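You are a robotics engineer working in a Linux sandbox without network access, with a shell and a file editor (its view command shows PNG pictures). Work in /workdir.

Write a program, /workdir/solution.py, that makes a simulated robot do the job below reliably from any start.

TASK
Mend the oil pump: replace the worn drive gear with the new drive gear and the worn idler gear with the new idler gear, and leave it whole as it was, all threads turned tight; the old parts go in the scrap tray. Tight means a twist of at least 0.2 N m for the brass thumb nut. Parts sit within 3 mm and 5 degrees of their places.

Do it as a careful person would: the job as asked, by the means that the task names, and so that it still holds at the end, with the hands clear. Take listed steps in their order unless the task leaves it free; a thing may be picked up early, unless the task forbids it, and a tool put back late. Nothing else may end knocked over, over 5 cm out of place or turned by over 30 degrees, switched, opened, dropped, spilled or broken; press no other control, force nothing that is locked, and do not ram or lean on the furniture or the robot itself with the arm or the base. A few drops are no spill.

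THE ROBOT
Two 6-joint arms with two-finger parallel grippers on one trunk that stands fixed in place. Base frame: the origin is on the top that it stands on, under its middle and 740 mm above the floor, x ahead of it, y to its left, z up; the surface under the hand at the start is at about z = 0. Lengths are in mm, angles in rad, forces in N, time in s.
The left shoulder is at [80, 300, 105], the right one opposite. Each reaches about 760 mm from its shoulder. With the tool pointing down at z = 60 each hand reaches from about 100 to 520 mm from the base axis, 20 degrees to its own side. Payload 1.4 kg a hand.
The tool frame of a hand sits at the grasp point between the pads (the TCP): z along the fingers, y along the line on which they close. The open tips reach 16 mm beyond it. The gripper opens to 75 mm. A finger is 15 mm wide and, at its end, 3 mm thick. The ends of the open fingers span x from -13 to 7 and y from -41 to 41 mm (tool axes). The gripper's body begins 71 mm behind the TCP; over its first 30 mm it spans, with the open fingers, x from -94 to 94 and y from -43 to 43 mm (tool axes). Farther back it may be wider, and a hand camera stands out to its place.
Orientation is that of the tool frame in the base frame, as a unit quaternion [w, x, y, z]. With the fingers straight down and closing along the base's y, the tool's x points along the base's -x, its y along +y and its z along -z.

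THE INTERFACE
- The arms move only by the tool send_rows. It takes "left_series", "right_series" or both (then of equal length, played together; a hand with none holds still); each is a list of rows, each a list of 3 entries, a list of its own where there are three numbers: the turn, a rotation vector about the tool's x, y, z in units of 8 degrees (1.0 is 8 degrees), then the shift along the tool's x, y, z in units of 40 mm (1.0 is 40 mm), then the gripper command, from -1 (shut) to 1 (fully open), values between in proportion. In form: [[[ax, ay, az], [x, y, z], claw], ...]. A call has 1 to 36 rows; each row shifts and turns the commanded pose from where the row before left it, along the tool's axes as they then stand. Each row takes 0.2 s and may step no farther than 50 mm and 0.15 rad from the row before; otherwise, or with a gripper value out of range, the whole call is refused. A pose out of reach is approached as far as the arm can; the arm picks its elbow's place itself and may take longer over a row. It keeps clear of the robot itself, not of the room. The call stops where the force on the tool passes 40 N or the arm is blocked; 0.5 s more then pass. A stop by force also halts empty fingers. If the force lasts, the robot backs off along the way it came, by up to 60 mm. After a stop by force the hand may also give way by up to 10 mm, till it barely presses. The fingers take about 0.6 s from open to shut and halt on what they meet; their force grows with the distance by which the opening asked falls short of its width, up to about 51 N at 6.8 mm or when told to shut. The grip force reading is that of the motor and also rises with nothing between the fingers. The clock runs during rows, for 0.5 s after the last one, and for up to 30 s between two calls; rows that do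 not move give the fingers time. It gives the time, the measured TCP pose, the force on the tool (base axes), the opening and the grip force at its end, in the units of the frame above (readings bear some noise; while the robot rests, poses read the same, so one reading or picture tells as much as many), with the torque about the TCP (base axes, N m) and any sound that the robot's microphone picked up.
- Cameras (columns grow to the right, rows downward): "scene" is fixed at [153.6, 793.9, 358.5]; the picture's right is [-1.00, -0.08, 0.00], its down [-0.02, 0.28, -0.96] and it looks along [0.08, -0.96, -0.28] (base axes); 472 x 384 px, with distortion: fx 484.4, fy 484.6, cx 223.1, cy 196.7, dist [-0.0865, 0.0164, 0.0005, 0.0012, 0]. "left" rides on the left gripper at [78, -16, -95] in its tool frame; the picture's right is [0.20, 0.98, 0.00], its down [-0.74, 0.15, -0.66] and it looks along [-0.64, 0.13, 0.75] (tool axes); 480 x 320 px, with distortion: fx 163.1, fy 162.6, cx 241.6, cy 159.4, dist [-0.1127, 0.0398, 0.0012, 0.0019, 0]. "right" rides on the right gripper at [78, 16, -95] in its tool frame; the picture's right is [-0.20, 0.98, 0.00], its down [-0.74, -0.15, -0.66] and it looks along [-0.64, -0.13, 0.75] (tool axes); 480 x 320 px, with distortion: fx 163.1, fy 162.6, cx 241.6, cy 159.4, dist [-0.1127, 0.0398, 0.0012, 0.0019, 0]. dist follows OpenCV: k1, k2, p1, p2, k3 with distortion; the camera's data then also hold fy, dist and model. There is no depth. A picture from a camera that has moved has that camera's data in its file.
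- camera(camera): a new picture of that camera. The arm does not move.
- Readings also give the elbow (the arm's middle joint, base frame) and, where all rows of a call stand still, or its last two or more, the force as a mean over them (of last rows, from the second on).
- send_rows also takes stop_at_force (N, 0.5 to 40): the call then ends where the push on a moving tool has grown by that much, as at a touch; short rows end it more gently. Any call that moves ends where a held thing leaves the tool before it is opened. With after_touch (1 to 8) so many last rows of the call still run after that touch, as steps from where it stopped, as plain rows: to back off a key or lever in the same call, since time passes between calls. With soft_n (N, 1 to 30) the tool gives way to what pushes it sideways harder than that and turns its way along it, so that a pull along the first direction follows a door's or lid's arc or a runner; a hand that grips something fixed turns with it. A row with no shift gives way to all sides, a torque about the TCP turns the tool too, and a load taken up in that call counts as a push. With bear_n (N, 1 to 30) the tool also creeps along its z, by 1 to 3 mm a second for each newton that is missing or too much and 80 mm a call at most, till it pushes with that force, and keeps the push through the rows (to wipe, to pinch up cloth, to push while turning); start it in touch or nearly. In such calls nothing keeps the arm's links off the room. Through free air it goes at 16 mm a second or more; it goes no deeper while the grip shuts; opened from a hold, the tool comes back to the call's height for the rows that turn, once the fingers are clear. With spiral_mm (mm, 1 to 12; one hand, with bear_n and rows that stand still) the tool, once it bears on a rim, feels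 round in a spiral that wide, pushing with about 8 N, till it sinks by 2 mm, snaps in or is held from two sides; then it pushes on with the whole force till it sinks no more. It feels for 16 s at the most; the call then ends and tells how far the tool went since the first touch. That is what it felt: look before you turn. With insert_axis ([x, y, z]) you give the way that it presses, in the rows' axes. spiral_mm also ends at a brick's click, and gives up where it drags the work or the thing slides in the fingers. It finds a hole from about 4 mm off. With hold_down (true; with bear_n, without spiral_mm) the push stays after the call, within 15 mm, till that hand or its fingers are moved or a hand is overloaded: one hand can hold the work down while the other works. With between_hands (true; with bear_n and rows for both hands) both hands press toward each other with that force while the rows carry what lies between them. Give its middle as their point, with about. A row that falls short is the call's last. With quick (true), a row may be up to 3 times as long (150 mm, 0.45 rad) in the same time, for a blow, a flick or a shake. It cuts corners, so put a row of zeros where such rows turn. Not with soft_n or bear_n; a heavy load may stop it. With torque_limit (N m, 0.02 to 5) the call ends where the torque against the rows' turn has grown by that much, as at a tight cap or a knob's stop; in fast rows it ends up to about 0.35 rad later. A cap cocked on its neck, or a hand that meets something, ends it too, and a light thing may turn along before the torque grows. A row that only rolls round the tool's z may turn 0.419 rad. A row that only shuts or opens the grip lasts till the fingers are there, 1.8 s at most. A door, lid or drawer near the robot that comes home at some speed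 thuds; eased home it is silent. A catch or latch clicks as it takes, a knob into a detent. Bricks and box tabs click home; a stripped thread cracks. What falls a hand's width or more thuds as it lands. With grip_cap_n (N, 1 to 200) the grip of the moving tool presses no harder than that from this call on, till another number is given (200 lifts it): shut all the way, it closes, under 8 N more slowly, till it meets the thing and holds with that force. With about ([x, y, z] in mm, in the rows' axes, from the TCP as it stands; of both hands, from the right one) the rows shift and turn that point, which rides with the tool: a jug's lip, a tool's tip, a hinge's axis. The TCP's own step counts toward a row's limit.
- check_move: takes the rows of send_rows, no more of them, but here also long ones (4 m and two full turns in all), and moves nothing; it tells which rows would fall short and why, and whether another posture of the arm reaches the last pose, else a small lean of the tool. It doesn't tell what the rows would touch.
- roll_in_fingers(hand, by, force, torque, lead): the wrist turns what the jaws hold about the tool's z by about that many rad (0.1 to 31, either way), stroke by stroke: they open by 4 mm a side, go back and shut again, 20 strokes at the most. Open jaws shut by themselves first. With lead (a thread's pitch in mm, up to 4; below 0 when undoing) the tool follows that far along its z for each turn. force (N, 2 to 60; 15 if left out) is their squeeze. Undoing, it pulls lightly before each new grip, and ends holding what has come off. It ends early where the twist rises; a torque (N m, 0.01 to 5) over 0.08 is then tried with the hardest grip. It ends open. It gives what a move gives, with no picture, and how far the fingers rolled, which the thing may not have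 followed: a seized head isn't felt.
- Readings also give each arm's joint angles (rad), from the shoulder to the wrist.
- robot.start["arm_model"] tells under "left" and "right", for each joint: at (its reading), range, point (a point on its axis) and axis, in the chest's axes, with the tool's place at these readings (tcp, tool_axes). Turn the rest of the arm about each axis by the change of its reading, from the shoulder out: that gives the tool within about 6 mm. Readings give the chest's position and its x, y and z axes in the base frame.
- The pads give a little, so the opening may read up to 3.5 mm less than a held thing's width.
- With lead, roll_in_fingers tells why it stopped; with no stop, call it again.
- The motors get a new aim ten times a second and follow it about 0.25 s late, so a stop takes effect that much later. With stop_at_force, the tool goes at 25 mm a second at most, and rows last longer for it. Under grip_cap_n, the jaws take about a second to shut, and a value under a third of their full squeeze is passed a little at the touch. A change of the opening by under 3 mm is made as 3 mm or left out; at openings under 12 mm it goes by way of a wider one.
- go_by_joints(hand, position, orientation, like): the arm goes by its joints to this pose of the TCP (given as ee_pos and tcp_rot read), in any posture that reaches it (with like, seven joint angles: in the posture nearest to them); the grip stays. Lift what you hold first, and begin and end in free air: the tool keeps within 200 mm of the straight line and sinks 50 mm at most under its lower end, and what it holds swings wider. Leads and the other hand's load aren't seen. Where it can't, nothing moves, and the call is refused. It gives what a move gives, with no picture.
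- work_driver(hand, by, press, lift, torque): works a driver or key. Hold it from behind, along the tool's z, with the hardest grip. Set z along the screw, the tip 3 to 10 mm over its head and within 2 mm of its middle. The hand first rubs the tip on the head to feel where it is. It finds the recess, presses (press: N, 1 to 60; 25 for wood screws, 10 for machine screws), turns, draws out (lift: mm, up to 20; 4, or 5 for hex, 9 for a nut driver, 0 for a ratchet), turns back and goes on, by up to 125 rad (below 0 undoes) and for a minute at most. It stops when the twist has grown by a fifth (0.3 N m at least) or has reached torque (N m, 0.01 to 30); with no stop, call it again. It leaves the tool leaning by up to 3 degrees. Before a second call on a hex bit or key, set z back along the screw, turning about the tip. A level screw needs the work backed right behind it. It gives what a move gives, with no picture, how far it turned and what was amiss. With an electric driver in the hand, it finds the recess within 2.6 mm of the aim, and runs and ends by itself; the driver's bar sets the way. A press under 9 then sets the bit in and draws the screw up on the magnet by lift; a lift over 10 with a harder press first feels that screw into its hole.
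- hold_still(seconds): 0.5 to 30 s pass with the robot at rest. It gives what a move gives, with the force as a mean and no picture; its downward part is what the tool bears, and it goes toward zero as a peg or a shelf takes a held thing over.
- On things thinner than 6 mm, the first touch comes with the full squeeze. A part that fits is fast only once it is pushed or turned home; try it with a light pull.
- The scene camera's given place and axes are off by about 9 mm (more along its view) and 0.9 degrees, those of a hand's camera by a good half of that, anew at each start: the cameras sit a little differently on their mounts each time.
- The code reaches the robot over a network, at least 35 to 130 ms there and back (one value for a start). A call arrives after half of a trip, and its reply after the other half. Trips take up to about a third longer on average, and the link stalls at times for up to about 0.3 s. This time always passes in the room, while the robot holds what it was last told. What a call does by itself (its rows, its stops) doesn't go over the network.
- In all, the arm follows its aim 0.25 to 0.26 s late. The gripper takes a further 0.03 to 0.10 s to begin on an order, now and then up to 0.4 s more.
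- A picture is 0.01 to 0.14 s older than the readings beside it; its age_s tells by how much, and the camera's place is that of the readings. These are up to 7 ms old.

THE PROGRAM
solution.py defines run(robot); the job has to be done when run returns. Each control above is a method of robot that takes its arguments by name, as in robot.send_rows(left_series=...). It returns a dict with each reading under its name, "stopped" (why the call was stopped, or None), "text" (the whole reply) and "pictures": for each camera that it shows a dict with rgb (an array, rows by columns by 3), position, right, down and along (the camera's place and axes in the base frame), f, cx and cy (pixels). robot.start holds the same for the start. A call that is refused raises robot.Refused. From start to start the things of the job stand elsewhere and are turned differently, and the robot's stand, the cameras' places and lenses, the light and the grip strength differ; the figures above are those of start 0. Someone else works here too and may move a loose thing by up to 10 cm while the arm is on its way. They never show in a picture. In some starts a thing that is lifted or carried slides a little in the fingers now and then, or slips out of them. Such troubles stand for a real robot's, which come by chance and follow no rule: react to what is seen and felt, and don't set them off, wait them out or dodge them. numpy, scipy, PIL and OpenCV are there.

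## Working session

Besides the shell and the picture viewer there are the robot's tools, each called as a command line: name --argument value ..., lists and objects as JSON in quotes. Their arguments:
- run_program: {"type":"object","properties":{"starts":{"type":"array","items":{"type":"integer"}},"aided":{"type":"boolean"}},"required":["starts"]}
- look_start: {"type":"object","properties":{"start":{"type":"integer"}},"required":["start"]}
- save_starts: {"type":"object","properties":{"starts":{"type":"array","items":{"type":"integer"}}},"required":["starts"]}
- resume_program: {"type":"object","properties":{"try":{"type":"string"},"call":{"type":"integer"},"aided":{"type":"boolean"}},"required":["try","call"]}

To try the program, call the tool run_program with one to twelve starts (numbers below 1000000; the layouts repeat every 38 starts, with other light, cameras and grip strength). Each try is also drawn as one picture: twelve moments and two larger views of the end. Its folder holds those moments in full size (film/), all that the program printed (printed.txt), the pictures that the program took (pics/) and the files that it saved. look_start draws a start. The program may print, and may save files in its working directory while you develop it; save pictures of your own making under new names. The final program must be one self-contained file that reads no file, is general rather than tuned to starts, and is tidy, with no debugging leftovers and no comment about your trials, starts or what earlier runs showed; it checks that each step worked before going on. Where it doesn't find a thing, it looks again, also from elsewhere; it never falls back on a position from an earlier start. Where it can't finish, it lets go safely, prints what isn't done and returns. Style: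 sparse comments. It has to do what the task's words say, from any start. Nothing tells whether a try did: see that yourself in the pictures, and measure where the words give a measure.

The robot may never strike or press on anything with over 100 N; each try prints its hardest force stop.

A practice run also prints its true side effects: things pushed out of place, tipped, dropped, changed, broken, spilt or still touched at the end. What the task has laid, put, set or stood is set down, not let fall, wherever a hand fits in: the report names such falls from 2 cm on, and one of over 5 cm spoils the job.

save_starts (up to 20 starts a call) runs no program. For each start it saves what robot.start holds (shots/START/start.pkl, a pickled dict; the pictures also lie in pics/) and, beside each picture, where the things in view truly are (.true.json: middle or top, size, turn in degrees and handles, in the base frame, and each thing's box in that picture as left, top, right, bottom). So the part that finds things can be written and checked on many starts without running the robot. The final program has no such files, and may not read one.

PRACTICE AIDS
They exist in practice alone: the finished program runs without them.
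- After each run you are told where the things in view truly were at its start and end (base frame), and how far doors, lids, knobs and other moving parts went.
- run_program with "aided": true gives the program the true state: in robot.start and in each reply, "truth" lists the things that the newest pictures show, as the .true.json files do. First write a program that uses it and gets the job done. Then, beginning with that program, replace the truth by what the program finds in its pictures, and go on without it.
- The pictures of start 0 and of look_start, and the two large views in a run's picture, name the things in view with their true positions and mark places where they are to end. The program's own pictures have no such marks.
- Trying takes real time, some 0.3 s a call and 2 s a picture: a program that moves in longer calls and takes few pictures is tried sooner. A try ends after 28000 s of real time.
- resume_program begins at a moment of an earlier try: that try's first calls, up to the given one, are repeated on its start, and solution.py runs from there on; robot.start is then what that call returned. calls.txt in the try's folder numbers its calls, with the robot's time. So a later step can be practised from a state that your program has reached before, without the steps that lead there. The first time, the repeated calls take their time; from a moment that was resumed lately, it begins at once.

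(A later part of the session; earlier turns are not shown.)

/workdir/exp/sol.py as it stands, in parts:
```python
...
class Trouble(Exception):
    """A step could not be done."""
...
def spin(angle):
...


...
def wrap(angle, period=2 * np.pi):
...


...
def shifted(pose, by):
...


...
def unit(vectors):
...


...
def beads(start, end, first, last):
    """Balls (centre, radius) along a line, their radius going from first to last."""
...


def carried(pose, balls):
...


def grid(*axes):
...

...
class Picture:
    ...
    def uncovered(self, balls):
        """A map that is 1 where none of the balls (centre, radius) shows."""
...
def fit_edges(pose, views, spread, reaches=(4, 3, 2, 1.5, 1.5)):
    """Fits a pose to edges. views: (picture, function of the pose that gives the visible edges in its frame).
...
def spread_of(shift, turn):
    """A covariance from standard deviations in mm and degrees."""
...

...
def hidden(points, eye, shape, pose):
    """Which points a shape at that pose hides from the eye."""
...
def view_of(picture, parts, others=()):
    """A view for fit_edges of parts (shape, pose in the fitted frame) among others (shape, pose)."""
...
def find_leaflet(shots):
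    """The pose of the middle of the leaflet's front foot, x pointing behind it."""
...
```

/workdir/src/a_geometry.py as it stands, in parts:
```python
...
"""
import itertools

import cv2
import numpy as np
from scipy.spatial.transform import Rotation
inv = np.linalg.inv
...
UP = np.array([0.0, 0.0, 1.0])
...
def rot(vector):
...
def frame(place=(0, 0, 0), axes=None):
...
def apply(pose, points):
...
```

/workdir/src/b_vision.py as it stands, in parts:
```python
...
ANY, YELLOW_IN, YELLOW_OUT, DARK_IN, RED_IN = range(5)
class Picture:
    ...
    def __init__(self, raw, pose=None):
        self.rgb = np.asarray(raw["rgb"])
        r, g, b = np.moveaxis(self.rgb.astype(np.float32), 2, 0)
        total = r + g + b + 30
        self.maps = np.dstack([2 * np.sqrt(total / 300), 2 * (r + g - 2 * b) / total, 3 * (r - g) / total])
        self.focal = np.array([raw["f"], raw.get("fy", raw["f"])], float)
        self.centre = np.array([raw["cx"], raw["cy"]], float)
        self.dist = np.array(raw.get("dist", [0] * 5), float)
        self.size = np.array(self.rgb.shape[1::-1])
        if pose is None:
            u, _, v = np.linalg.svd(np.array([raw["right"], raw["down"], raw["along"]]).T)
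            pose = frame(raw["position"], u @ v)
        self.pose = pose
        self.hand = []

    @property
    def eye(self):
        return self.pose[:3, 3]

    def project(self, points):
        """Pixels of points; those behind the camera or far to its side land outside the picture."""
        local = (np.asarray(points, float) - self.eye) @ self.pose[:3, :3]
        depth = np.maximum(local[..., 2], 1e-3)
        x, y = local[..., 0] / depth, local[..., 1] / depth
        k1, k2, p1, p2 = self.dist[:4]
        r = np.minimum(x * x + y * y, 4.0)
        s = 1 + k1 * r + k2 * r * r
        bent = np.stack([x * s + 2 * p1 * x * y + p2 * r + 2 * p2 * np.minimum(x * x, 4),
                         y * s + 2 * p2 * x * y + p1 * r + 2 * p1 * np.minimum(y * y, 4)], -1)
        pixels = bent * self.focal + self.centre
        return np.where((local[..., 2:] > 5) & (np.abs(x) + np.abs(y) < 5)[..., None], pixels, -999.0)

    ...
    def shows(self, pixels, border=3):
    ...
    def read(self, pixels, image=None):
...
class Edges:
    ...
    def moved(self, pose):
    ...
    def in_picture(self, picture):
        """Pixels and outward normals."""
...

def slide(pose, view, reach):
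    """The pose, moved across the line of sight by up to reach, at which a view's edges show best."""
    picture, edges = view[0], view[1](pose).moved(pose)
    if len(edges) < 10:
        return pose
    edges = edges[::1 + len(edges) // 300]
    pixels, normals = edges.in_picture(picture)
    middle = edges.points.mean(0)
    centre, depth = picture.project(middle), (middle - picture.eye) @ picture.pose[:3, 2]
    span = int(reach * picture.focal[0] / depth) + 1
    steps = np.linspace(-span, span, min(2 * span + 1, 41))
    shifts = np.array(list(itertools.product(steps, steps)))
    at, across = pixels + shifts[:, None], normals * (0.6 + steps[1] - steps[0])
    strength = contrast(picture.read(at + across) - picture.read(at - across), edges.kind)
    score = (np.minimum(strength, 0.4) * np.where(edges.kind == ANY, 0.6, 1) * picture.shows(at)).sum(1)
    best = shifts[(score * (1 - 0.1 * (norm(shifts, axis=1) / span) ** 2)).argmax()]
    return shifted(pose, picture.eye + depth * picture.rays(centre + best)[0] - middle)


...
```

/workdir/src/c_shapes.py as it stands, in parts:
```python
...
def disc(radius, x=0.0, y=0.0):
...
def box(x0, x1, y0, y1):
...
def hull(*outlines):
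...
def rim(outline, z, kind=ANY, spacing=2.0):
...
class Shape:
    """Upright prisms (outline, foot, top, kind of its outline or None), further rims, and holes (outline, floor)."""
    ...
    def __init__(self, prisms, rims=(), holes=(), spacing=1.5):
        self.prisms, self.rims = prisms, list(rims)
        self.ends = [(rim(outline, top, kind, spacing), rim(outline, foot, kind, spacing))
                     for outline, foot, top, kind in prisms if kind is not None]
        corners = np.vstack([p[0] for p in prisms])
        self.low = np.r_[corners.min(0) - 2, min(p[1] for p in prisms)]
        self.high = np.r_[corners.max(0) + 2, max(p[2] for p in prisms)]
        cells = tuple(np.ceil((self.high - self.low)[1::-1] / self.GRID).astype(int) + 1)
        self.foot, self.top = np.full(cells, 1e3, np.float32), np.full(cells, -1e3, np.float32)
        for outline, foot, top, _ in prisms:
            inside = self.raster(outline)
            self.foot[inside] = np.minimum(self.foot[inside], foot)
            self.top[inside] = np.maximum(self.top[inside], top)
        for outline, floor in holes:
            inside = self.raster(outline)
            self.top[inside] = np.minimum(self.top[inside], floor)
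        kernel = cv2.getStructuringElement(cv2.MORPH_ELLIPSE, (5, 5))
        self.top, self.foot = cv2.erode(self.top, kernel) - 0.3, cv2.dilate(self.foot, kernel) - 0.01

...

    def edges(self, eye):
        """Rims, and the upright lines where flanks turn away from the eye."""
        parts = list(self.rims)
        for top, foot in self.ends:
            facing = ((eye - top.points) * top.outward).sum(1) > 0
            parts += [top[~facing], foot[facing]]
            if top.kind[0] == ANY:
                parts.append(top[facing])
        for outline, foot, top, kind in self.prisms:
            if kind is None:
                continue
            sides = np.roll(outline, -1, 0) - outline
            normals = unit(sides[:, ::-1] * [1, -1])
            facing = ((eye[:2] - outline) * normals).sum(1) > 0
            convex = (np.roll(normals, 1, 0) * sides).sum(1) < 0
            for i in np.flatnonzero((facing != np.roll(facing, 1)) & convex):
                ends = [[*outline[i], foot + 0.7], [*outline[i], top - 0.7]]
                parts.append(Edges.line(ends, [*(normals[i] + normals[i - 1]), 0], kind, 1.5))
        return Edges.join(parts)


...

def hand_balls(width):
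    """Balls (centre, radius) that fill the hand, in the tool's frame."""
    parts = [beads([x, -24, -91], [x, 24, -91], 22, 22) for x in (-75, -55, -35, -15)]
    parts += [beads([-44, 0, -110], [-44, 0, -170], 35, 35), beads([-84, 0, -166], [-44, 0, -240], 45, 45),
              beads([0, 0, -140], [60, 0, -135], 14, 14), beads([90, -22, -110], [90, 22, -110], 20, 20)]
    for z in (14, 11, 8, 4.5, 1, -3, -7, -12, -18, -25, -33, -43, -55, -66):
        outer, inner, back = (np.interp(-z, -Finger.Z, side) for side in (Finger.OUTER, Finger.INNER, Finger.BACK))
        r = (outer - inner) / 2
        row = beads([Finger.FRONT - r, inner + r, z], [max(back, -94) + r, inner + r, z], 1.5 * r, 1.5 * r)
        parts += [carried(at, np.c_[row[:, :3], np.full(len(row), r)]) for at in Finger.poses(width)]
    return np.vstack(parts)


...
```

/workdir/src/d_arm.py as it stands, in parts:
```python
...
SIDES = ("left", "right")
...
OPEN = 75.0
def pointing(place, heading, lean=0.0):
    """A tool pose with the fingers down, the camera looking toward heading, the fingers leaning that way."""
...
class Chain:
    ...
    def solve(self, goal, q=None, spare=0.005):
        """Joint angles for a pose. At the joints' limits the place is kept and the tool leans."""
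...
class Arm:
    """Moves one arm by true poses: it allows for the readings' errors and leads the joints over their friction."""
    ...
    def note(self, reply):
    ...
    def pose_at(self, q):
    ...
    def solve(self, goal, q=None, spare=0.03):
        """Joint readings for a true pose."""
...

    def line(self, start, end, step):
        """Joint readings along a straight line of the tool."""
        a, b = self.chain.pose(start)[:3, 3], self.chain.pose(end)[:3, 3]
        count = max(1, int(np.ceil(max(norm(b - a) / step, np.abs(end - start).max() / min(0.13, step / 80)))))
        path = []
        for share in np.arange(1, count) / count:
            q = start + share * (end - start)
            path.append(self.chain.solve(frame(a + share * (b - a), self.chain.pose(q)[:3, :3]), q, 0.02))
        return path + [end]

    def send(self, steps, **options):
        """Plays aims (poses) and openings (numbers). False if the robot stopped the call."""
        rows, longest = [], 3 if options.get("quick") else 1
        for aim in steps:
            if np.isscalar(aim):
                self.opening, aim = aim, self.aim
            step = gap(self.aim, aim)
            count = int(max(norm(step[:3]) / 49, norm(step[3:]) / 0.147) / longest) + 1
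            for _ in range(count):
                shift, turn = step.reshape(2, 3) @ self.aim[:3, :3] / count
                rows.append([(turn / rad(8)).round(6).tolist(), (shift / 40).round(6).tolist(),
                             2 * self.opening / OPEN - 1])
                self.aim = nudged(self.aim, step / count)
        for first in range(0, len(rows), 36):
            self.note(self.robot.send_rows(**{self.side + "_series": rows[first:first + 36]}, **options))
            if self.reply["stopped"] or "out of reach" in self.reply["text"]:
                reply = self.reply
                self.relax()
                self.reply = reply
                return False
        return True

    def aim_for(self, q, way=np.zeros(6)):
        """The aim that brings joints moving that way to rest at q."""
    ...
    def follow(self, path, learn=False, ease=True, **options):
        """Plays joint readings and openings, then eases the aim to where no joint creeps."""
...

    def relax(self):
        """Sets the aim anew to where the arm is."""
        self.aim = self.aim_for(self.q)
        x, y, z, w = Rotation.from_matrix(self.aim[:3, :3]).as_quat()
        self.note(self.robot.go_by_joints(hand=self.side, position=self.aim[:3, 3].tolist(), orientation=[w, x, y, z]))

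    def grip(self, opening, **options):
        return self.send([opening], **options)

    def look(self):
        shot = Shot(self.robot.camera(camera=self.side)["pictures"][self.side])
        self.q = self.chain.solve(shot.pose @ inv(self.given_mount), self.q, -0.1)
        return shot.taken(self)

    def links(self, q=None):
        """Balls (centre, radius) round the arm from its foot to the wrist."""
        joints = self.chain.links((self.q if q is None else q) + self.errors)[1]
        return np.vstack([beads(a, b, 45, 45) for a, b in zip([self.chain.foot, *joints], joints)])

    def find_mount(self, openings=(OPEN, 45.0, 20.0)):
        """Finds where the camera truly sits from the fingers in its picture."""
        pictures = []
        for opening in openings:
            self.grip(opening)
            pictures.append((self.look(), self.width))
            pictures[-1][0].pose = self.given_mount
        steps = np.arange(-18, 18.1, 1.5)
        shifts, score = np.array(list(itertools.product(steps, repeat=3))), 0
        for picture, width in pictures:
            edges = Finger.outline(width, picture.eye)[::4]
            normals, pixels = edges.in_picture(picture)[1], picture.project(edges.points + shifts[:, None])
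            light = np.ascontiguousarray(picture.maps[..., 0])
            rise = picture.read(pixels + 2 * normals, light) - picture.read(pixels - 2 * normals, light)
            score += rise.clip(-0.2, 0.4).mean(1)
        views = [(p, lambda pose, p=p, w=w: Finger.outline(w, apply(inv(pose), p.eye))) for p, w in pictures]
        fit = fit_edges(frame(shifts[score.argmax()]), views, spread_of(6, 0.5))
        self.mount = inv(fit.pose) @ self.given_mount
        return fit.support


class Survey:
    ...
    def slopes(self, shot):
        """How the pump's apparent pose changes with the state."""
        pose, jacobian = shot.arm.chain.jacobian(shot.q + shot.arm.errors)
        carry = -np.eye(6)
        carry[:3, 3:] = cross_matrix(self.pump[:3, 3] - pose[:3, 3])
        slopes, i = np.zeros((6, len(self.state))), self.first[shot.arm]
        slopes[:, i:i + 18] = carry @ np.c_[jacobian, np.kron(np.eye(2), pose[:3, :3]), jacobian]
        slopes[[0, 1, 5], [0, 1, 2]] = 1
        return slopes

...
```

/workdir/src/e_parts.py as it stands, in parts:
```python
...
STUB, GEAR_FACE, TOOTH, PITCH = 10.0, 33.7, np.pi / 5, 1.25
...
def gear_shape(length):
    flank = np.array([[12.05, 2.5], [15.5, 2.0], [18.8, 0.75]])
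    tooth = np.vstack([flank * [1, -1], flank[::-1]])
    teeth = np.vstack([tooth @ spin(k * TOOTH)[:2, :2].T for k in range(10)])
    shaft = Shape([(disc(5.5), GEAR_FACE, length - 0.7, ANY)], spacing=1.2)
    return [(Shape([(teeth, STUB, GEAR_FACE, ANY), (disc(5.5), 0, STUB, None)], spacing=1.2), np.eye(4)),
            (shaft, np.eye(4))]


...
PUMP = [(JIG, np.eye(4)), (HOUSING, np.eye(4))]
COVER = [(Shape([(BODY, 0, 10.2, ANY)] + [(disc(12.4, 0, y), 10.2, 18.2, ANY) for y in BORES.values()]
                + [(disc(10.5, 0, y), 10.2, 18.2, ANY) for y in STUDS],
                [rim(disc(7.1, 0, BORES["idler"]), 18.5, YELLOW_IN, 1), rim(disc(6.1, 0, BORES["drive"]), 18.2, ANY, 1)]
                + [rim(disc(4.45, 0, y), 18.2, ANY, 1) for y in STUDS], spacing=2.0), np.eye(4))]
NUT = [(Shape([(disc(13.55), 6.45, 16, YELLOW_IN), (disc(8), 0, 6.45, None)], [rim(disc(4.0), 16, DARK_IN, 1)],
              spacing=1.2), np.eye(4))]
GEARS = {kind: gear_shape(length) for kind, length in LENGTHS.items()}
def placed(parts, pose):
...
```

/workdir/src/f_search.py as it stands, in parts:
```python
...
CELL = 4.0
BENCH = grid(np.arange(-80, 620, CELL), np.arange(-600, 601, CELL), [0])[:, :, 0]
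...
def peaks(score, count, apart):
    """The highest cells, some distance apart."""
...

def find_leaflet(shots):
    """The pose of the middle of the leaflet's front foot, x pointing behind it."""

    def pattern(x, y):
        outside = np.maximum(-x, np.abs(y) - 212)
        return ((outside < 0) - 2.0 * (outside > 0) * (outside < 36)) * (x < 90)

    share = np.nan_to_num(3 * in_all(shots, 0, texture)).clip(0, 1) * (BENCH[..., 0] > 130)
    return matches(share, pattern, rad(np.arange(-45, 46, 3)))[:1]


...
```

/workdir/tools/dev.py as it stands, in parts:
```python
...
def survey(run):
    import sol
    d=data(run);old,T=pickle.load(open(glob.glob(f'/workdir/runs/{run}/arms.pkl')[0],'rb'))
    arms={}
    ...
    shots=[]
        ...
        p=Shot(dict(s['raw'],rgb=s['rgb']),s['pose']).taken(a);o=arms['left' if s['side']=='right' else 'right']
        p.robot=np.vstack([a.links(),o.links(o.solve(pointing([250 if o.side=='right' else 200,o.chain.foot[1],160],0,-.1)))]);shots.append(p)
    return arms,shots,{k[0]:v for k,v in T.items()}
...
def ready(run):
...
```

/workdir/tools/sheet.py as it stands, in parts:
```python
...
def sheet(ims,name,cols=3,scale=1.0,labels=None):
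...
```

View /workdir/view/a.png

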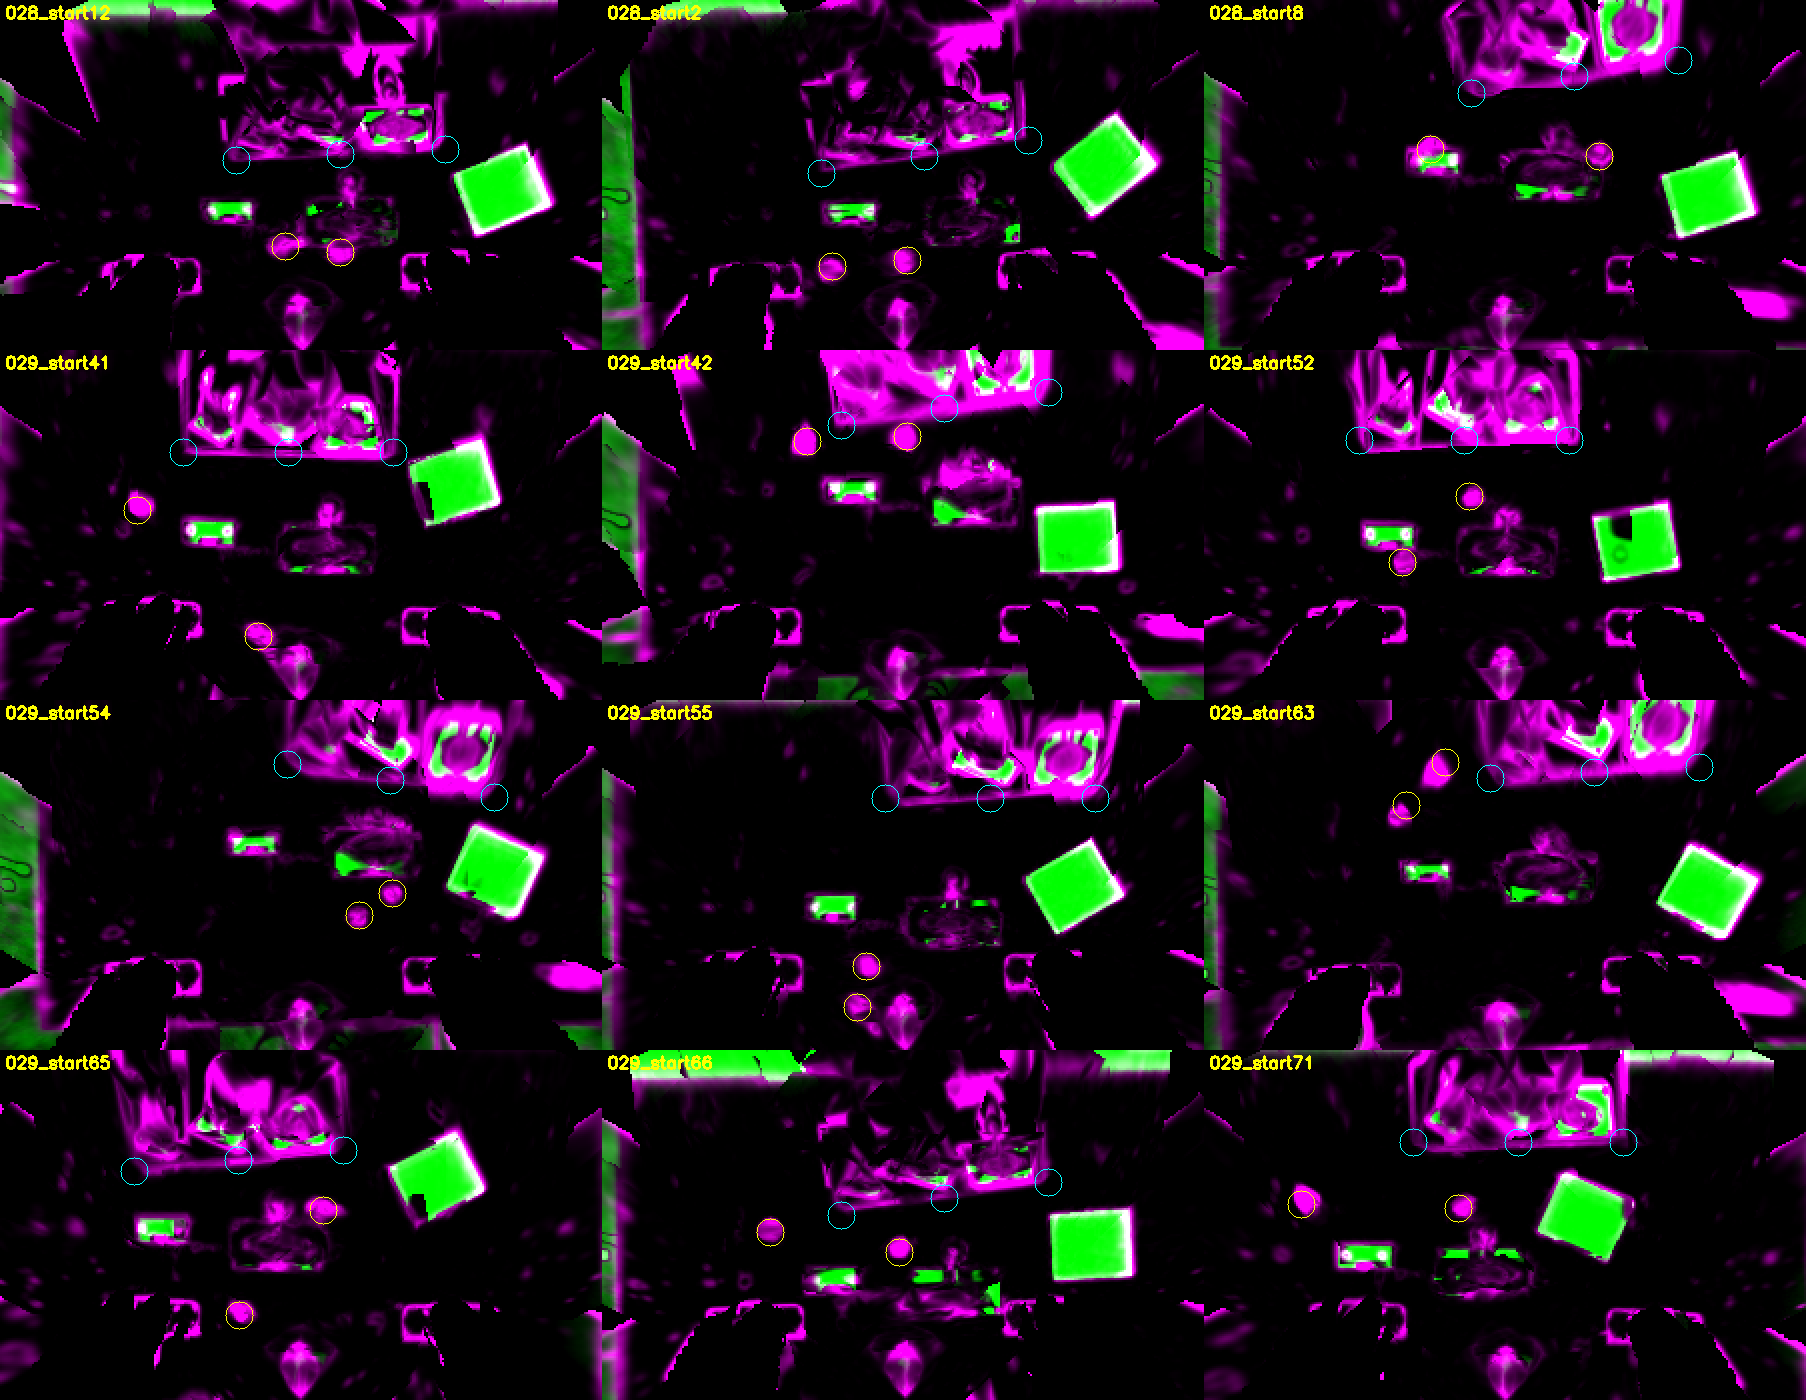

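```bash
cd /workdir && cat exp/x16.py && cat runs/027_start0/printed.txt | cut -c1-220 | head -40; cat runs/026_start0/printed.txt | cut -c1-260 | sed -n 8,18p
```

```text
from e1 import *
@guarded
def run(rec):
    arms,S,H=rec.restore('026','near11');a=arms['right']
    parts=PUMP+placed(COVER,frame([0,0,DECK]));sp=spread_of([1.5,.5,1],[.3,1.5,0])
    y=-62;lo,hi=-1.2,2.2
    def at(z,h,d=np.zeros(3)):
        g=pointing([0,0,0],h)@H
        return upright(apply(S.pump,[0,y,z])+d,yaw_of(g))@inv(H)
    def err():
        g=inv(S.pump)@a.pose@H;return np.r_[g[:3,3]-[0,y,0],np.degrees(g[:2,2])]
    def look():
        p=sight(rec,a,S,parts,'hover',placed(NUT,H));return held_fit(rec,a,NUT,H,p,sp)
    def turn(h0,h1,z0,z1,rate,d=np.zeros(3)):
        n=int(np.ceil(abs(h1-h0)/rate));q=None;P=[]
        for s in np.linspace(0,1,n+1)[1:]:
            q=a.solve(at(z0+s*(z1-z0),h0+s*(h1-h0),d),q);P.append(q)
        return P
    z=86.6
    def nut(): snap(rec,a,S,'tight');print([t for t in rec.raw_truth if 'nut' in t['name']][-1])
    q0=a.q[5];a.follow(turn(hi,lo,z,z,.42),quick=True,ease=False,torque_limit=.15);print(a.q[5]-q0,a.reply['right_torque'],extra(a.reply));nut()
    for rate in (.1,.42):
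        a.grip(45.);a.move(at(z,0));a.follow(turn(0,hi,z,z,.4)+[0.],quick=True,ease=False);nut()
        q0=a.q[5];a.follow(turn(hi,hi-2,z,z,rate),quick=True,ease=False);print(a.q[5]-q0,a.reply['right_torque'],a.reply['right_force'],extra(a.reply));nut()
    a.grip(45.);a.move(shifted(a.pose,[0,0,30]),8)
2.4398489007258637 [-0.13, 0.09, -0.63] right joints allow a turn about the tool's z of: [1.222, -3.142] | stopped in row 10 (right hand): the torque grew by the amount asked; the commanded pose is now the measured one
{'name': 'brass thumb nut', 'centre': [270.0, -162.0, 95.0], 'size': [27.0, 27.0, 16.0], 'yaw': 58.0, 'tilt': 0, 'foot_top_z': [87.0, 103.0]}
{'name': 'brass thumb nut', 'centre': [270.0, -162.0, 95.0], 'size': [27.0, 27.0, 16.0], 'yaw': 61.0, 'tilt': 0, 'foot_top_z': [87.0, 103.0]}
1.665656919091601 [-0.05, -0.06, 0.77] [-0.7, 2.6, 0.2] right joints allow a turn about the tool's z of: [1.745, -2.618]
{'name': 'brass thumb nut', 'centre': [270.0, -162.0, 95.0], 'size': [27.0, 27.0, 16.0], 'yaw': 52.0, 'tilt': 0, 'foot_top_z': [87.0, 103.0]}
{'name': 'brass thumb nut', 'centre': [270.0, -162.0, 95.0], 'size': [27.0, 27.0, 16.0], 'yaw': 52.0, 'tilt': 0, 'foot_top_z': [87.0, 103.0]}
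1.6282464835514705 [0.03, 0.08, 0.71] [3.0, 1.0, 2.4] right joints allow a turn about the tool's z of: [1.745, -2.618]
{'name': 'brass thumb nut', 'centre': [270.0, -162.0, 95.0], 'size': [27.0, 27.0, 16.0], 'yaw': 52.0, 'tilt': 0, 'foot_top_z': [87.0, 103.0]}
7 88.9 turns 4.45 [ 0.2   0.02 89.11 -0.18  0.06] 840.0 [0.18, -0.3, -0.05] [0.09, -0.27, -0.01] 26.9 3.84]
8 88.2 turns 4.94 [ 0.51 -0.5  88.35 -0.29  0.43] 854.1 [0.24, -0.28, -0.05] [-0.14, -0.17, -0.02] 26.3 3.84]
CHECKPOINT near9 call 559
9 87.5 turns 5.43 [ 0.35 -0.75 87.7  -0.29  0.43] 871.3 [0.19, -0.24, -0.06] [0.03, -0.15, -0.05] 26.6 3.84]
CHECKPOINT near10 call 562
10 86.9 turns 5.92 [ 0.56 -1.65 86.68 -0.23  0.55] 887.8 [0.15, -0.11, -0.07] [-0.03, -0.09, 0.01] 26.3 3.84]
CHECKPOINT near11 call 565
11 86.2 turns 6.3 [ 1.12 -0.26 86.13 -1.2   0.1 ] 899.2 [0.22, -0.34, -0.05] [-0.11, 0.12, -0.43] 26.3 3.142] | stopped in row 30 (right hand): the torque grew by the amount asked; the commanded pose is now the measured one
   sight hover [ 0.01 -0.02 -0.72 -0.35 -0.29  0.09] exp [1.16 0.92 0.73 0.16 0.2  0.2 ] 0.81 691
   in hand [-1.6  -0.06 19.9 ] tilt [-0.72 -0.13] world [ 272.79 -162.97   86.39] 0.85 86 sd [1.15 0.97 1.27 2.93 2.73]
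[ 0.84 -0.56 86.39 -0.72 -0.13]
```

```bash
cd /workdir && python3 - <<'E'
s=open('src/a_geometry.py').read()
s=s.replace('import itertools\n','import itertools\nfrom collections import namedtuple\nfrom functools import cached_property, lru_cache\n')
open('src/a_geometry.py','w').write(s)

s=open('src/b_vision.py').read()
s=s.replace('''    def project(self, points):''','''    @cached_property
    def grain(self):
        """The direction across the edge at each pixel, as a doubled angle; short where the picture is plain."""
        down, right = np.gradient(cv2.GaussianBlur(self.maps, (0, 0), 0.6), axis=(0, 1))
        xx, yy, xy = (right * right).sum(2), (down * down).sum(2), (right * down).sum(2)
        return np.dstack([xx - yy, 2 * xy]) / (xx + yy + 0.04 ** 2)[..., None]

    def project(self, points):''')
s=s.replace('''def slide(pose''','''def agreement(picture, pixels, normals):
    x, y = normals.T
    return (picture.read(pixels, picture.grain) * np.c_[x * x - y * y, 2 * x * y]).sum(-1) * picture.shows(pixels)


def likeness(pose, view):
    """How well a picture's edges run along those of a view: near 0 by chance, 1 at best."""
    edges = view[1](pose).moved(pose)
    return agreement(view[0], *edges.in_picture(view[0])).sum() / max(len(edges), 40) if len(edges) else 0.0


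def slide(pose''')
open('src/b_vision.py','w').write(s)

s=open('src/c_shapes.py').read()
s=s.replace('''        corners = np.vstack([p[0] for p in prisms])
        self.low = np.r_[corners.min(0) - 2, min(p[1] for p in prisms)]
        self.high = np.r_[corners.max(0) + 2, max(p[2] for p in prisms)]
        cells = tuple(np.ceil((self.high - self.low)[1::-1] / self.GRID).astype(int) + 1)
''','''        self.solids = [(rim(hull(outline), 0, spacing=6), foot, top) for outline, foot, top, _ in prisms]
        self.cloud = np.vstack([side.points + z * UP for side, *ends in self.solids for z in ends])
        corners = np.vstack([p[0] for p in prisms])
        self.low = np.r_[corners.min(0) - 2, min(p[1] for p in prisms)]
        self.high = np.r_[corners.max(0) + 2, max(p[2] for p in prisms)]
        cells = tuple(np.ceil((self.high - self.low)[1::-1] / self.GRID).astype(int) + 1)
''')
s=s.replace('''    def edges(self, eye):''','''    def distance(self, points):
        """About how far points are from the shape, below 0 inside it."""
        least = np.inf
        for side, foot, top in self.solids:
            across = (points @ side.outward.T - (side.points * side.outward).sum(1)).max(1)
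            above = np.maximum(foot - points[:, 2], points[:, 2] - top)
            least = np.minimum(least, np.hypot(across.clip(0), above.clip(0)) + np.maximum(across, above).clip(None, 0))
        return least

    def edges(self, eye):''')
s=s.replace('def hand_balls(width):','@lru_cache\ndef hand_balls(width):')
open('src/c_shapes.py','w').write(s)

s=open('src/d_arm.py').read()
s=s.replace('''    def relax(self):
        """Sets the aim anew to where the arm is."""
        self.aim = self.aim_for(self.q)
        x, y, z, w = Rotation.from_matrix(self.aim[:3, :3]).as_quat()
        self.note(self.robot.go_by_joints(hand=self.side, position=self.aim[:3, 3].tolist(), orientation=[w, x, y, z]))
''','''    def relax(self):
        """Sets the aim anew to where the arm is."""
        for aim in (self.aim_for(self.q), self.chain.pose(self.q)):
            x, y, z, w = Rotation.from_matrix(aim[:3, :3]).as_quat()
            try:
                self.note(self.robot.go_by_joints(hand=self.side, position=aim[:3, 3].tolist(), orientation=[w, x, y, z],
                                                  like=list(self.reply[self.side + "_joint angles"])))
            except self.robot.Refused:
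                continue
            self.aim = aim
            return
''')
s=s.replace('''                reply = self.reply
                self.relax()
''','''                reply, self.aim = self.reply, self.chain.pose(self.q)
                self.relax()
''')
s=s.replace('''    @property
    def pump(self):''','''    @property
    def pose(self):''').replace('self.pump','self.pose')
open('src/d_arm.py','w').write(s)

s=open('src/e_parts.py').read()
s=s.replace("(disc(5.5), 0, STUB, None)","(disc(5.5), 0, STUB, ANY)")
s+='''TRAY = [(Shape([(box(-75, 75, -65, 65), 0, 30, RED_IN)], holes=[(box(-70, 70, -60, 60), 4)], spacing=3.0), np.eye(4))]
LEAFLET = [(Shape([(np.array([[0, 0], [205, 0], [150, 270], [137, 270.0]]), -220, 220, None)]),
            frame(axes=rot([np.pi / 2, 0, 0])))]
FIXTURES = [(Shape([(disc(46, -20), 0, 65, None), (disc(34, -22), 65, 120, None), (disc(22, -35), 120, 500, None)]),
             np.eye(4))]
'''
open('src/e_parts.py','w').write(s)
E
python3 tools/build.py; cat > /tmp/v.py <<'E'
exec(open('/workdir/tools/dev.py').read())
print(COVER[0][0].distance(np.array([[0,0,5.],[40,0,5],[0,0,30],[0,90,30]])),len(COVER[0][0].cloud),len(hand_balls(75)))
print(LEAFLET[0][0].distance(apply(inv(LEAFLET[0][1]),[[-10,0,5],[50,0,20],[50,0,150],[50,240,20]])))
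arms,shots,T,S=ready('028_start12')
ims=[]
for p in (shots[3],shots[4],shots[9],shots[10]):
    im=cv2.resize(p.rgb,None,fx=2,fy=2)
    for u in p.project(FIXTURES[0][0].cloud): cv2.circle(im,tuple((2*u).astype(int)),1,(255,255,0),-1)
    L=find_leaflet(shots)[0]
    for u in p.project(apply(L@LEAFLET[0][1],LEAFLET[0][0].cloud)): cv2.circle(im,tuple((2*u).astype(int)),1,(255,0,255),-1)
    ims.append(im[::-1,::-1])
sheet(ims,'a',2,.9)
E
python3 /tmp/v.py
```

```text
[-5.   13.   12.31 20.82] 208 271
[ 11.18 -20.    23.29  20.  ]
```

View /workdir/view/a.png

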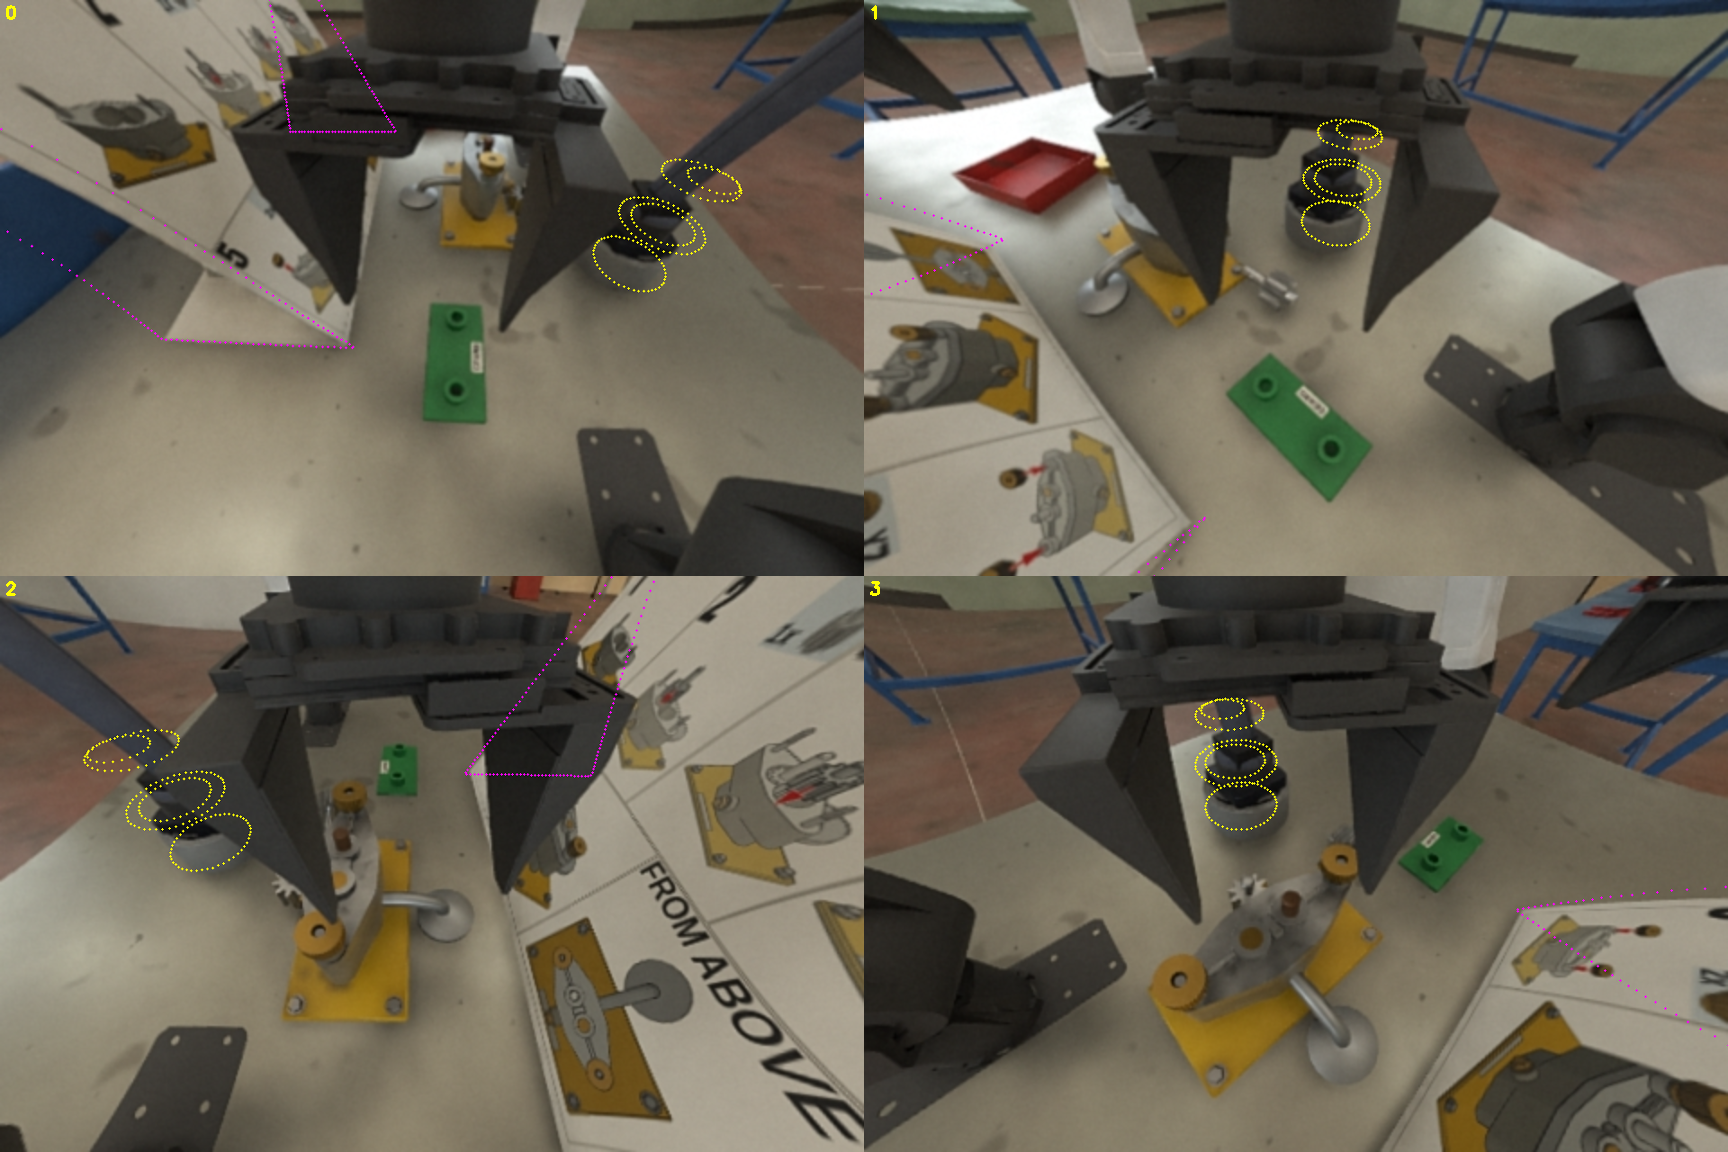

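```bash
cd /workdir && python3 - <<'E'
s=open('src/e_parts.py').read()
a=s.index('FIXTURES =')
s=s[:a]+'''POLE = [(Shape([(disc(54, -2), 0, 45, None), (disc(42, -2), 45, 80, None), (disc(30, -15), 80, 130, None),
                (disc(25, -40), 130, 250, None)]), np.eye(4))]
PINCH = np.array([-1.0, 0.0, 7.0])

# hold: height over the foot that the pads' point PINCH is put at; tilts: how it can rest on the bench
Kind = namedtuple("Kind", "parts hold width opening weight tilts")
KINDS = {"nut": Kind(NUT, 13.0, 27.0, 52.0, 0.6, (0,)), "cover": Kind(COVER, 11.5, 54.0, OPEN, 2.0, (0,)),
         "drive": Kind(GEARS["drive"], 46.0, 11.0, 52.0, 1.7, (0, 90, 37)),
         "idler": Kind(GEARS["idler"], 45.5, 11.0, 52.0, 1.6, (0, 90, 37)),
         "tray": Kind(TRAY, None, None, None, None, (0,))}


class Thing:
    """A loose thing. Its pose is that of its foot and rides on an anchor (pump, tray or arm), if it has one."""

    def __init__(self, name, kind, seat=None):
        self.name, self.kind, self.seat = name, kind, seat
        self.parts, self.hold, self.width, self.opening, self.weight, self.tilts = KINDS[kind]
        self.cloud = np.vstack([shape.cloud for shape, _ in self.parts])
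        self.anchor, self.local, self.lost = None, np.eye(4), True

    @property
    def pose(self):
        return self.local if self.anchor is None else self.anchor.pose @ self.local

    @property
    def shapes(self):
        return placed(self.parts, self.pose)

    @property
    def tilted(self):
        return self.pose[2, 2] < 0.95

    @property
    def middle(self):
        return np.array([0, 0, 22.0 if self.kind in GEARS else 10.0])

    def set(self, pose, anchor=None):
        self.anchor, self.lost = anchor, False
        self.local = pose if anchor is None else inv(anchor.pose) @ pose

    def resting(self, place, axes, level=0.0):
        """The pose with these axes in which the middle is over a place and the lowest point on a level."""
        return frame([*(place[:2] - axes[:2] @ self.middle), level - (self.cloud @ axes[2]).min()], axes)

    def turns(self, pose):
        return np.arange(16) * np.pi / 8 if pose[2, 2] > 0.95 and self.kind != "cover" else (0.0, np.pi)

    def grasp(self, turn, lean, pose=None):
        """A tool pose that takes the thing. Its heading is turn, from the long axis or from the way to the foot."""
        pose = self.pose if pose is None else pose
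        if self.kind == "cover":
            turn += np.arctan2(*pose[1::-1, 1])
        elif pose[2, 2] < 0.95:
            turn += np.arctan2(*-pose[1::-1, 2])
        return pointing(apply(pose, self.hold * UP), turn, lean) @ frame(-PINCH)
'''
open('src/e_parts.py','w').write(s)

s=open('src/f_search.py').read()
s=s.replace('''def find_leaflet(''','''def footprint(shapes, margin=0.0):
    """The bench's cells under shapes."""
    mask = np.zeros(BENCH.shape[:2], np.uint8)
    for shape, pose in shapes:
        for side, *ends in shape.solids:
            cells = (apply(pose, np.vstack([side.points + z * UP for z in ends])) - BENCH[0, 0])[:, 1::-1] / CELL
            cv2.fillConvexPoly(mask, hull(cells).round().astype(np.int32), 1)
    return room_round(mask > 0) <= margin


def room_round(taken):
    return CELL * cv2.distanceTransform((~taken).astype(np.uint8), cv2.DIST_L2, 5)


def blobs(share, radius):
    steps = np.arange(-10, 11) * CELL
    kernel = norm(grid(steps, steps), axis=2) <= radius
    return cv2.filter2D(np.nan_to_num(share), -1, kernel / kernel.sum())


def find_leaflet(''')
s+='''

def guesses(thing, place, tilt):
    """Poses in which a thing may rest at a place."""
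    if tilt == 0 and thing.kind == "nut":
        yaws = [0.0]
    elif tilt == 0 and thing.kind in GEARS:
        yaws = np.arange(4) * TOOTH / 4
    else:
        yaws = rad(np.arange(0, 360, 15))
    return [thing.resting(place, spin(yaw) @ rot([0, rad(tilt), 0]) @ spin(TOOTH / 2 if tilt else 0)) for yaw in yaws]


def fit_resting(pose, view, doubt):
    """Fits a thing that rests on something level, its place known to about doubt."""
    spread = spread_of([doubt, doubt, min(doubt, 3)], [0.5, 0.5, min(1.5 * doubt, 5)])
    if doubt > 3:
        pose = slide(pose, view, 2.5 * doubt)
    return fit_edges(pose, [view], spread, (3, 2.5, 2, 1.5, 1.5))


def recognise(thing, place, shots, others, tilt):
    """The pose near a place that best explains the shots as this thing, and how well it does."""
    views = [view_of(shot, thing.parts, others) for shot in shots]
    tries = []
    for guess in guesses(thing, place, tilt):
        poses = [slide(guess, view, 25) for view in views]
        tries.append((sum(map(likeness, poses, views)), poses))
    results = []
    for _, poses in sorted(tries, key=lambda pair: -pair[0])[:3]:
        poses = [fit_resting(pose, view, 3).pose for pose, view in zip(poses, views)]
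        apart = norm(apply(poses[0], thing.middle)[:2] - apply(poses[-1], thing.middle)[:2])
        results.append((np.mean(list(map(likeness, poses, views))) - 0.01 * max(apart - 10, 0), poses[-1]))
    return max(results, key=lambda pair: pair[0])
'''
open('src/f_search.py','w').write(s)
E
cat > src/g_shop.py <<'E'


# ---------------------------------------------------------------- the workplace, and moving about in it

VANTAGES = [(200, 300, -60), (210, 300, 0), (220, 250, 55), (230, 170, 100), (190, 110, 150), (260, 90, 25)]


class Workplace:
    """Knows where things are, and takes the hands from place to place without touching them."""

    def __init__(self, robot):
        self.robot = robot
        self.arms = [Arm(robot, side) for side in SIDES]
        self.survey, self.fixtures, self.plain = None, list(POLE), None
        self.things, self.active = [], None

    def held_by(self, arm):
        return next((thing for thing in self.things if thing.anchor is arm), None)

    def shapes(self, *but):
        """Everything that is known, as (shape, pose)."""
        loose = [shape for thing in self.things if thing not in but and not thing.lost for shape in thing.shapes]
        return self.fixtures + loose + (placed(PUMP, self.survey.pose) if self.survey and "pump" not in but else [])

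    def other(self, arm):
        return self.arms[1 - self.arms.index(arm)]

    def room(self, arm, q, balls, shapes):
        """The least distance from balls that ride on the tool to shapes, the bench and the arms."""
        balls = carried(arm.pose_at(q), balls)
        least = (balls[:, 2] - balls[:, 3]).min()
        for shape, pose in shapes:
            local = apply(inv(pose), balls[:, :3])
            near = norm(np.maximum(shape.low - local, local - shape.high).clip(0), axis=1) - balls[:, 3] < 40
            if near.any():
                least = min(least, (shape.distance(local[near]) - balls[near, 3]).min())
        links = np.vstack([arm.links(q, 3), self.other(arm).links(self.home(self.other(arm)))])
        apart = norm(balls[:, None, :3] - links[:, :3], axis=2) - balls[:, 3:] - links[:, 3]
        return min(least, apart[balls[:, 3] < 40].min(), 40.0)

    def cost(self, arm, poses, opening, shapes):
        """How awkward tool poses are for an arm; endless where it can't take them or would touch something."""
        costs, q = [], None
        for pose in poses:
            q = arm.solve(pose, q)
            miss = gap(arm.pose_at(q), pose)
            if norm(miss[:3]) > 1.5 or norm(miss[3:]) > 0.015:
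                return np.inf
            room = self.room(arm, q, hand_balls(opening), shapes)
            if room < 1:
                return np.inf
            spare = np.abs(q - arm.chain.limits).min()
            costs.append(12 / (room + 3) + 0.04 / spare + 0.1 * q[5] ** 2 + (arm.reach(pose[:3, 3]) / 400) ** 2)
        return np.mean(costs)

    @lru_cache
    def home(self, arm):
        outward = np.sign(arm.chain.foot[1]) * rad(45)
        return arm.solve(pointing(arm.chain.foot + spin(outward) @ [180, 0, 170], outward))

    def use(self, arm):
        """Sends the other arm out of this one's way."""
        if self.active is not None and self.active is not arm:
            self.cross(self.active, self.home(self.active))
        self.active = arm

    def travel(self, arm, goal):
        self.use(arm)
        self.cross(arm, arm.solve(goal))

    def cross(self, arm, end):
        """Goes up, across and down to joint readings, high enough to clear things that may have been moved."""
        held = self.held_by(arm)
        balls, shapes = hand_balls(round(arm.width)), self.shapes(held)
        if held:
            balls = np.vstack([balls, np.c_[apply(held.local, held.cloud), np.zeros(len(held.cloud))]])

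        def shunted(q, floor, reach):
            pose = arm.pose_at(q)
            out = (pose[:3, 3] - arm.chain.foot) * [1, 1, 0]
            by = UP * max(floor - carried(pose, balls)[:, 2].min(), 0) - unit(out) * max(norm(out) - reach, 0)
            return arm.solve(shifted(pose, by), q)

        def route(floor, reach):
            corners = [shunted(arm.q, floor, np.inf), shunted(arm.q, floor, reach),
                       shunted(end, floor, reach), shunted(end, floor, np.inf)]
            path = [q for a, b in zip(corners, corners[1:]) for q in arm.sweep(a, b, 15)]
            return min(self.room(arm, q, balls, shapes) for q in path), corners

        step = gap(arm.pose, arm.pose_at(end))
        floors = ([0] if norm(step[:2]) < 30 and norm(step[3:]) < 0.3 else []) + [85, 105, 125, 145]
        best = -np.inf, None
        for reach, floor in itertools.product((np.inf, 320, 240), floors):
            best = max(best, route(floor, reach), key=lambda pair: pair[0])
            if best[0] > 15:
                break
        room, corners = best
        if room < 2:
            raise Trouble("no free way for the " + arm.side + " hand")
        path = arm.line(arm.q, corners[0], 25) + corners[:1]
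        path += [q for a, b in zip(corners, corners[1:]) if np.abs(a - b).max() > 0.002 for q in arm.sweep(a, b, 40)]
        self.must(arm, arm.follow(path + corners[-1:] + arm.line(corners[-1], end, 25), learn=True))

    def must(self, arm, done):
        if not done:
            raise Trouble(f"the {arm.side} arm was stopped: {arm.reply['stopped'] or 'out of reach'}")

    def shoot(self, arm):
        """A shot that also knows where the robot hides the bench."""
        shot = arm.look()
        balls = [carried(each.pose, hand_balls(round(each.width))) for each in self.arms]
        shot.free = shot.uncovered(np.vstack(balls + [each.links(each.q) for each in self.arms]))
        return shot

    def look_round(self, aside=0.0):
        """Shots of the whole bench by both hands."""
        shots = []
        for arm in self.arms:
            self.use(arm)
            side = np.sign(arm.chain.foot[1])
            arm.grip(OPEN)
            for x, y, heading in VANTAGES:
                goal = pointing([x, side * y, 160], -side * (rad(heading) - aside), -0.1)
                self.travel(arm, goal)
                shots.append(self.shoot(arm))
        return shots

    def look_at(self, point, count):
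        """Shots of a point on the bench from several sides."""
        options, shapes = [], self.shapes()
        for arm, (back, z, lean), turn in itertools.product(
                self.arms, [(10, 110, 0), (30, 135, 0), (50, 110, 0.25), (110, 125, 0.2), (170, 135, 0.2)],
                np.arange(-1.6, 1.7, 0.4)):
            heading = arm.bearing(point) + turn
            pose = pointing(point * [1, 1, 0] + spin(heading) @ [-back, 0, z], heading, lean)
            cost = self.cost(arm, [pose, shifted(pose, -12 * UP)], OPEN, shapes)
            if cost < np.inf:
                eye, round_it = (pose @ arm.mount)[:3, 3], point * [1, 1, 0] + np.c_[disc(16)[::6], np.full(8, 22)]
                covered = np.any([hidden(round_it, eye, *shape) for shape in placed(PUMP, self.survey.pose)], 0)
                options.append([cost + norm(eye - point) / 60 + 4 * covered.mean() + 0.3 * (arm is not self.active),
                                arm, heading, pose])
        shots = []
        while options and len(shots) < count:
            _, arm, heading, pose = options.pop(np.argmin([option[0] for option in options]))
            self.travel(arm, pose)
            arm.grip(OPEN)
            shots.append(self.shoot(arm))
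            for option in options:
                option[0] += 3 * max(1 - abs(wrap(option[2] - heading)), 0) + 2 * (option[1] is not arm)
        return shots

    def known(self, *but):
        """The bench's cells under the robot and known things."""
        bases = (np.abs(BENCH[..., 0] - 60) < 50) & (np.abs(np.abs(BENCH[..., 1]) - 300) < 115)
        return bases | footprint(self.shapes(*but), 5)

    def spots(self, thing, arms):
        """Free places on the bench for a thing that suit these arms, best first."""
        space = room_round(~self.plain | self.known(thing))
        radius = 50 if thing.kind == "cover" else 18
        reach = np.array([arm.reach(BENCH) for arm in arms])
        score = (space - radius).clip(None, 55) - 0.03 * norm(BENCH - self.survey.pose[:3, 3], axis=2)
        score -= 0.4 * (np.abs(reach - 260) - 50).clip(0).sum(0) + 1000 * (space < min(radius + 12, 40))
        return [BENCH[cell] for cell in peaks(score, 8, 30) if score[cell] > -500], space
E
python3 - <<'E'
s=open('/workdir/src/d_arm.py').read()
a=s.index('    def links(self, q=None):');b=s.index('    def find_mount')
s=s[:a]+'''    def links(self, q, count=6):
        """Balls (centre, radius) round the arm from its foot up to a joint."""
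        joints = self.chain.links(q + self.errors)[1][:count]
        return np.vstack([beads(a, b, 45, 45) for a, b in zip([self.chain.foot, *joints], joints)])

'''+s[b:]
s=s.replace('''    def line(self, start, end, step):''','''    def reach(self, points):
        return norm((points - self.chain.foot)[..., :2], axis=-1)

    def bearing(self, point):
        return np.arctan2(*(point - self.chain.foot)[1::-1])

    def sweep(self, start, end, step):
        """Joint readings along a straight line of the joints."""
        distance = norm(gap(self.chain.pose(start), self.chain.pose(end))[:3])
        count = int(max(1.1 * distance / step, np.abs(end - start).max() / min(0.13, step / 120))) + 1
        return list(np.linspace(start, end, count + 1)[1:])

    def line(self, start, end, step):''')
open('/workdir/src/d_arm.py','w').write(s)
s=open('/workdir/tools/dev.py').read()
s=s.replace('a.links()','a.links(a.q)')
open('/workdir/tools/dev.py','w').write(s)
E
```

```text
(no output)
```

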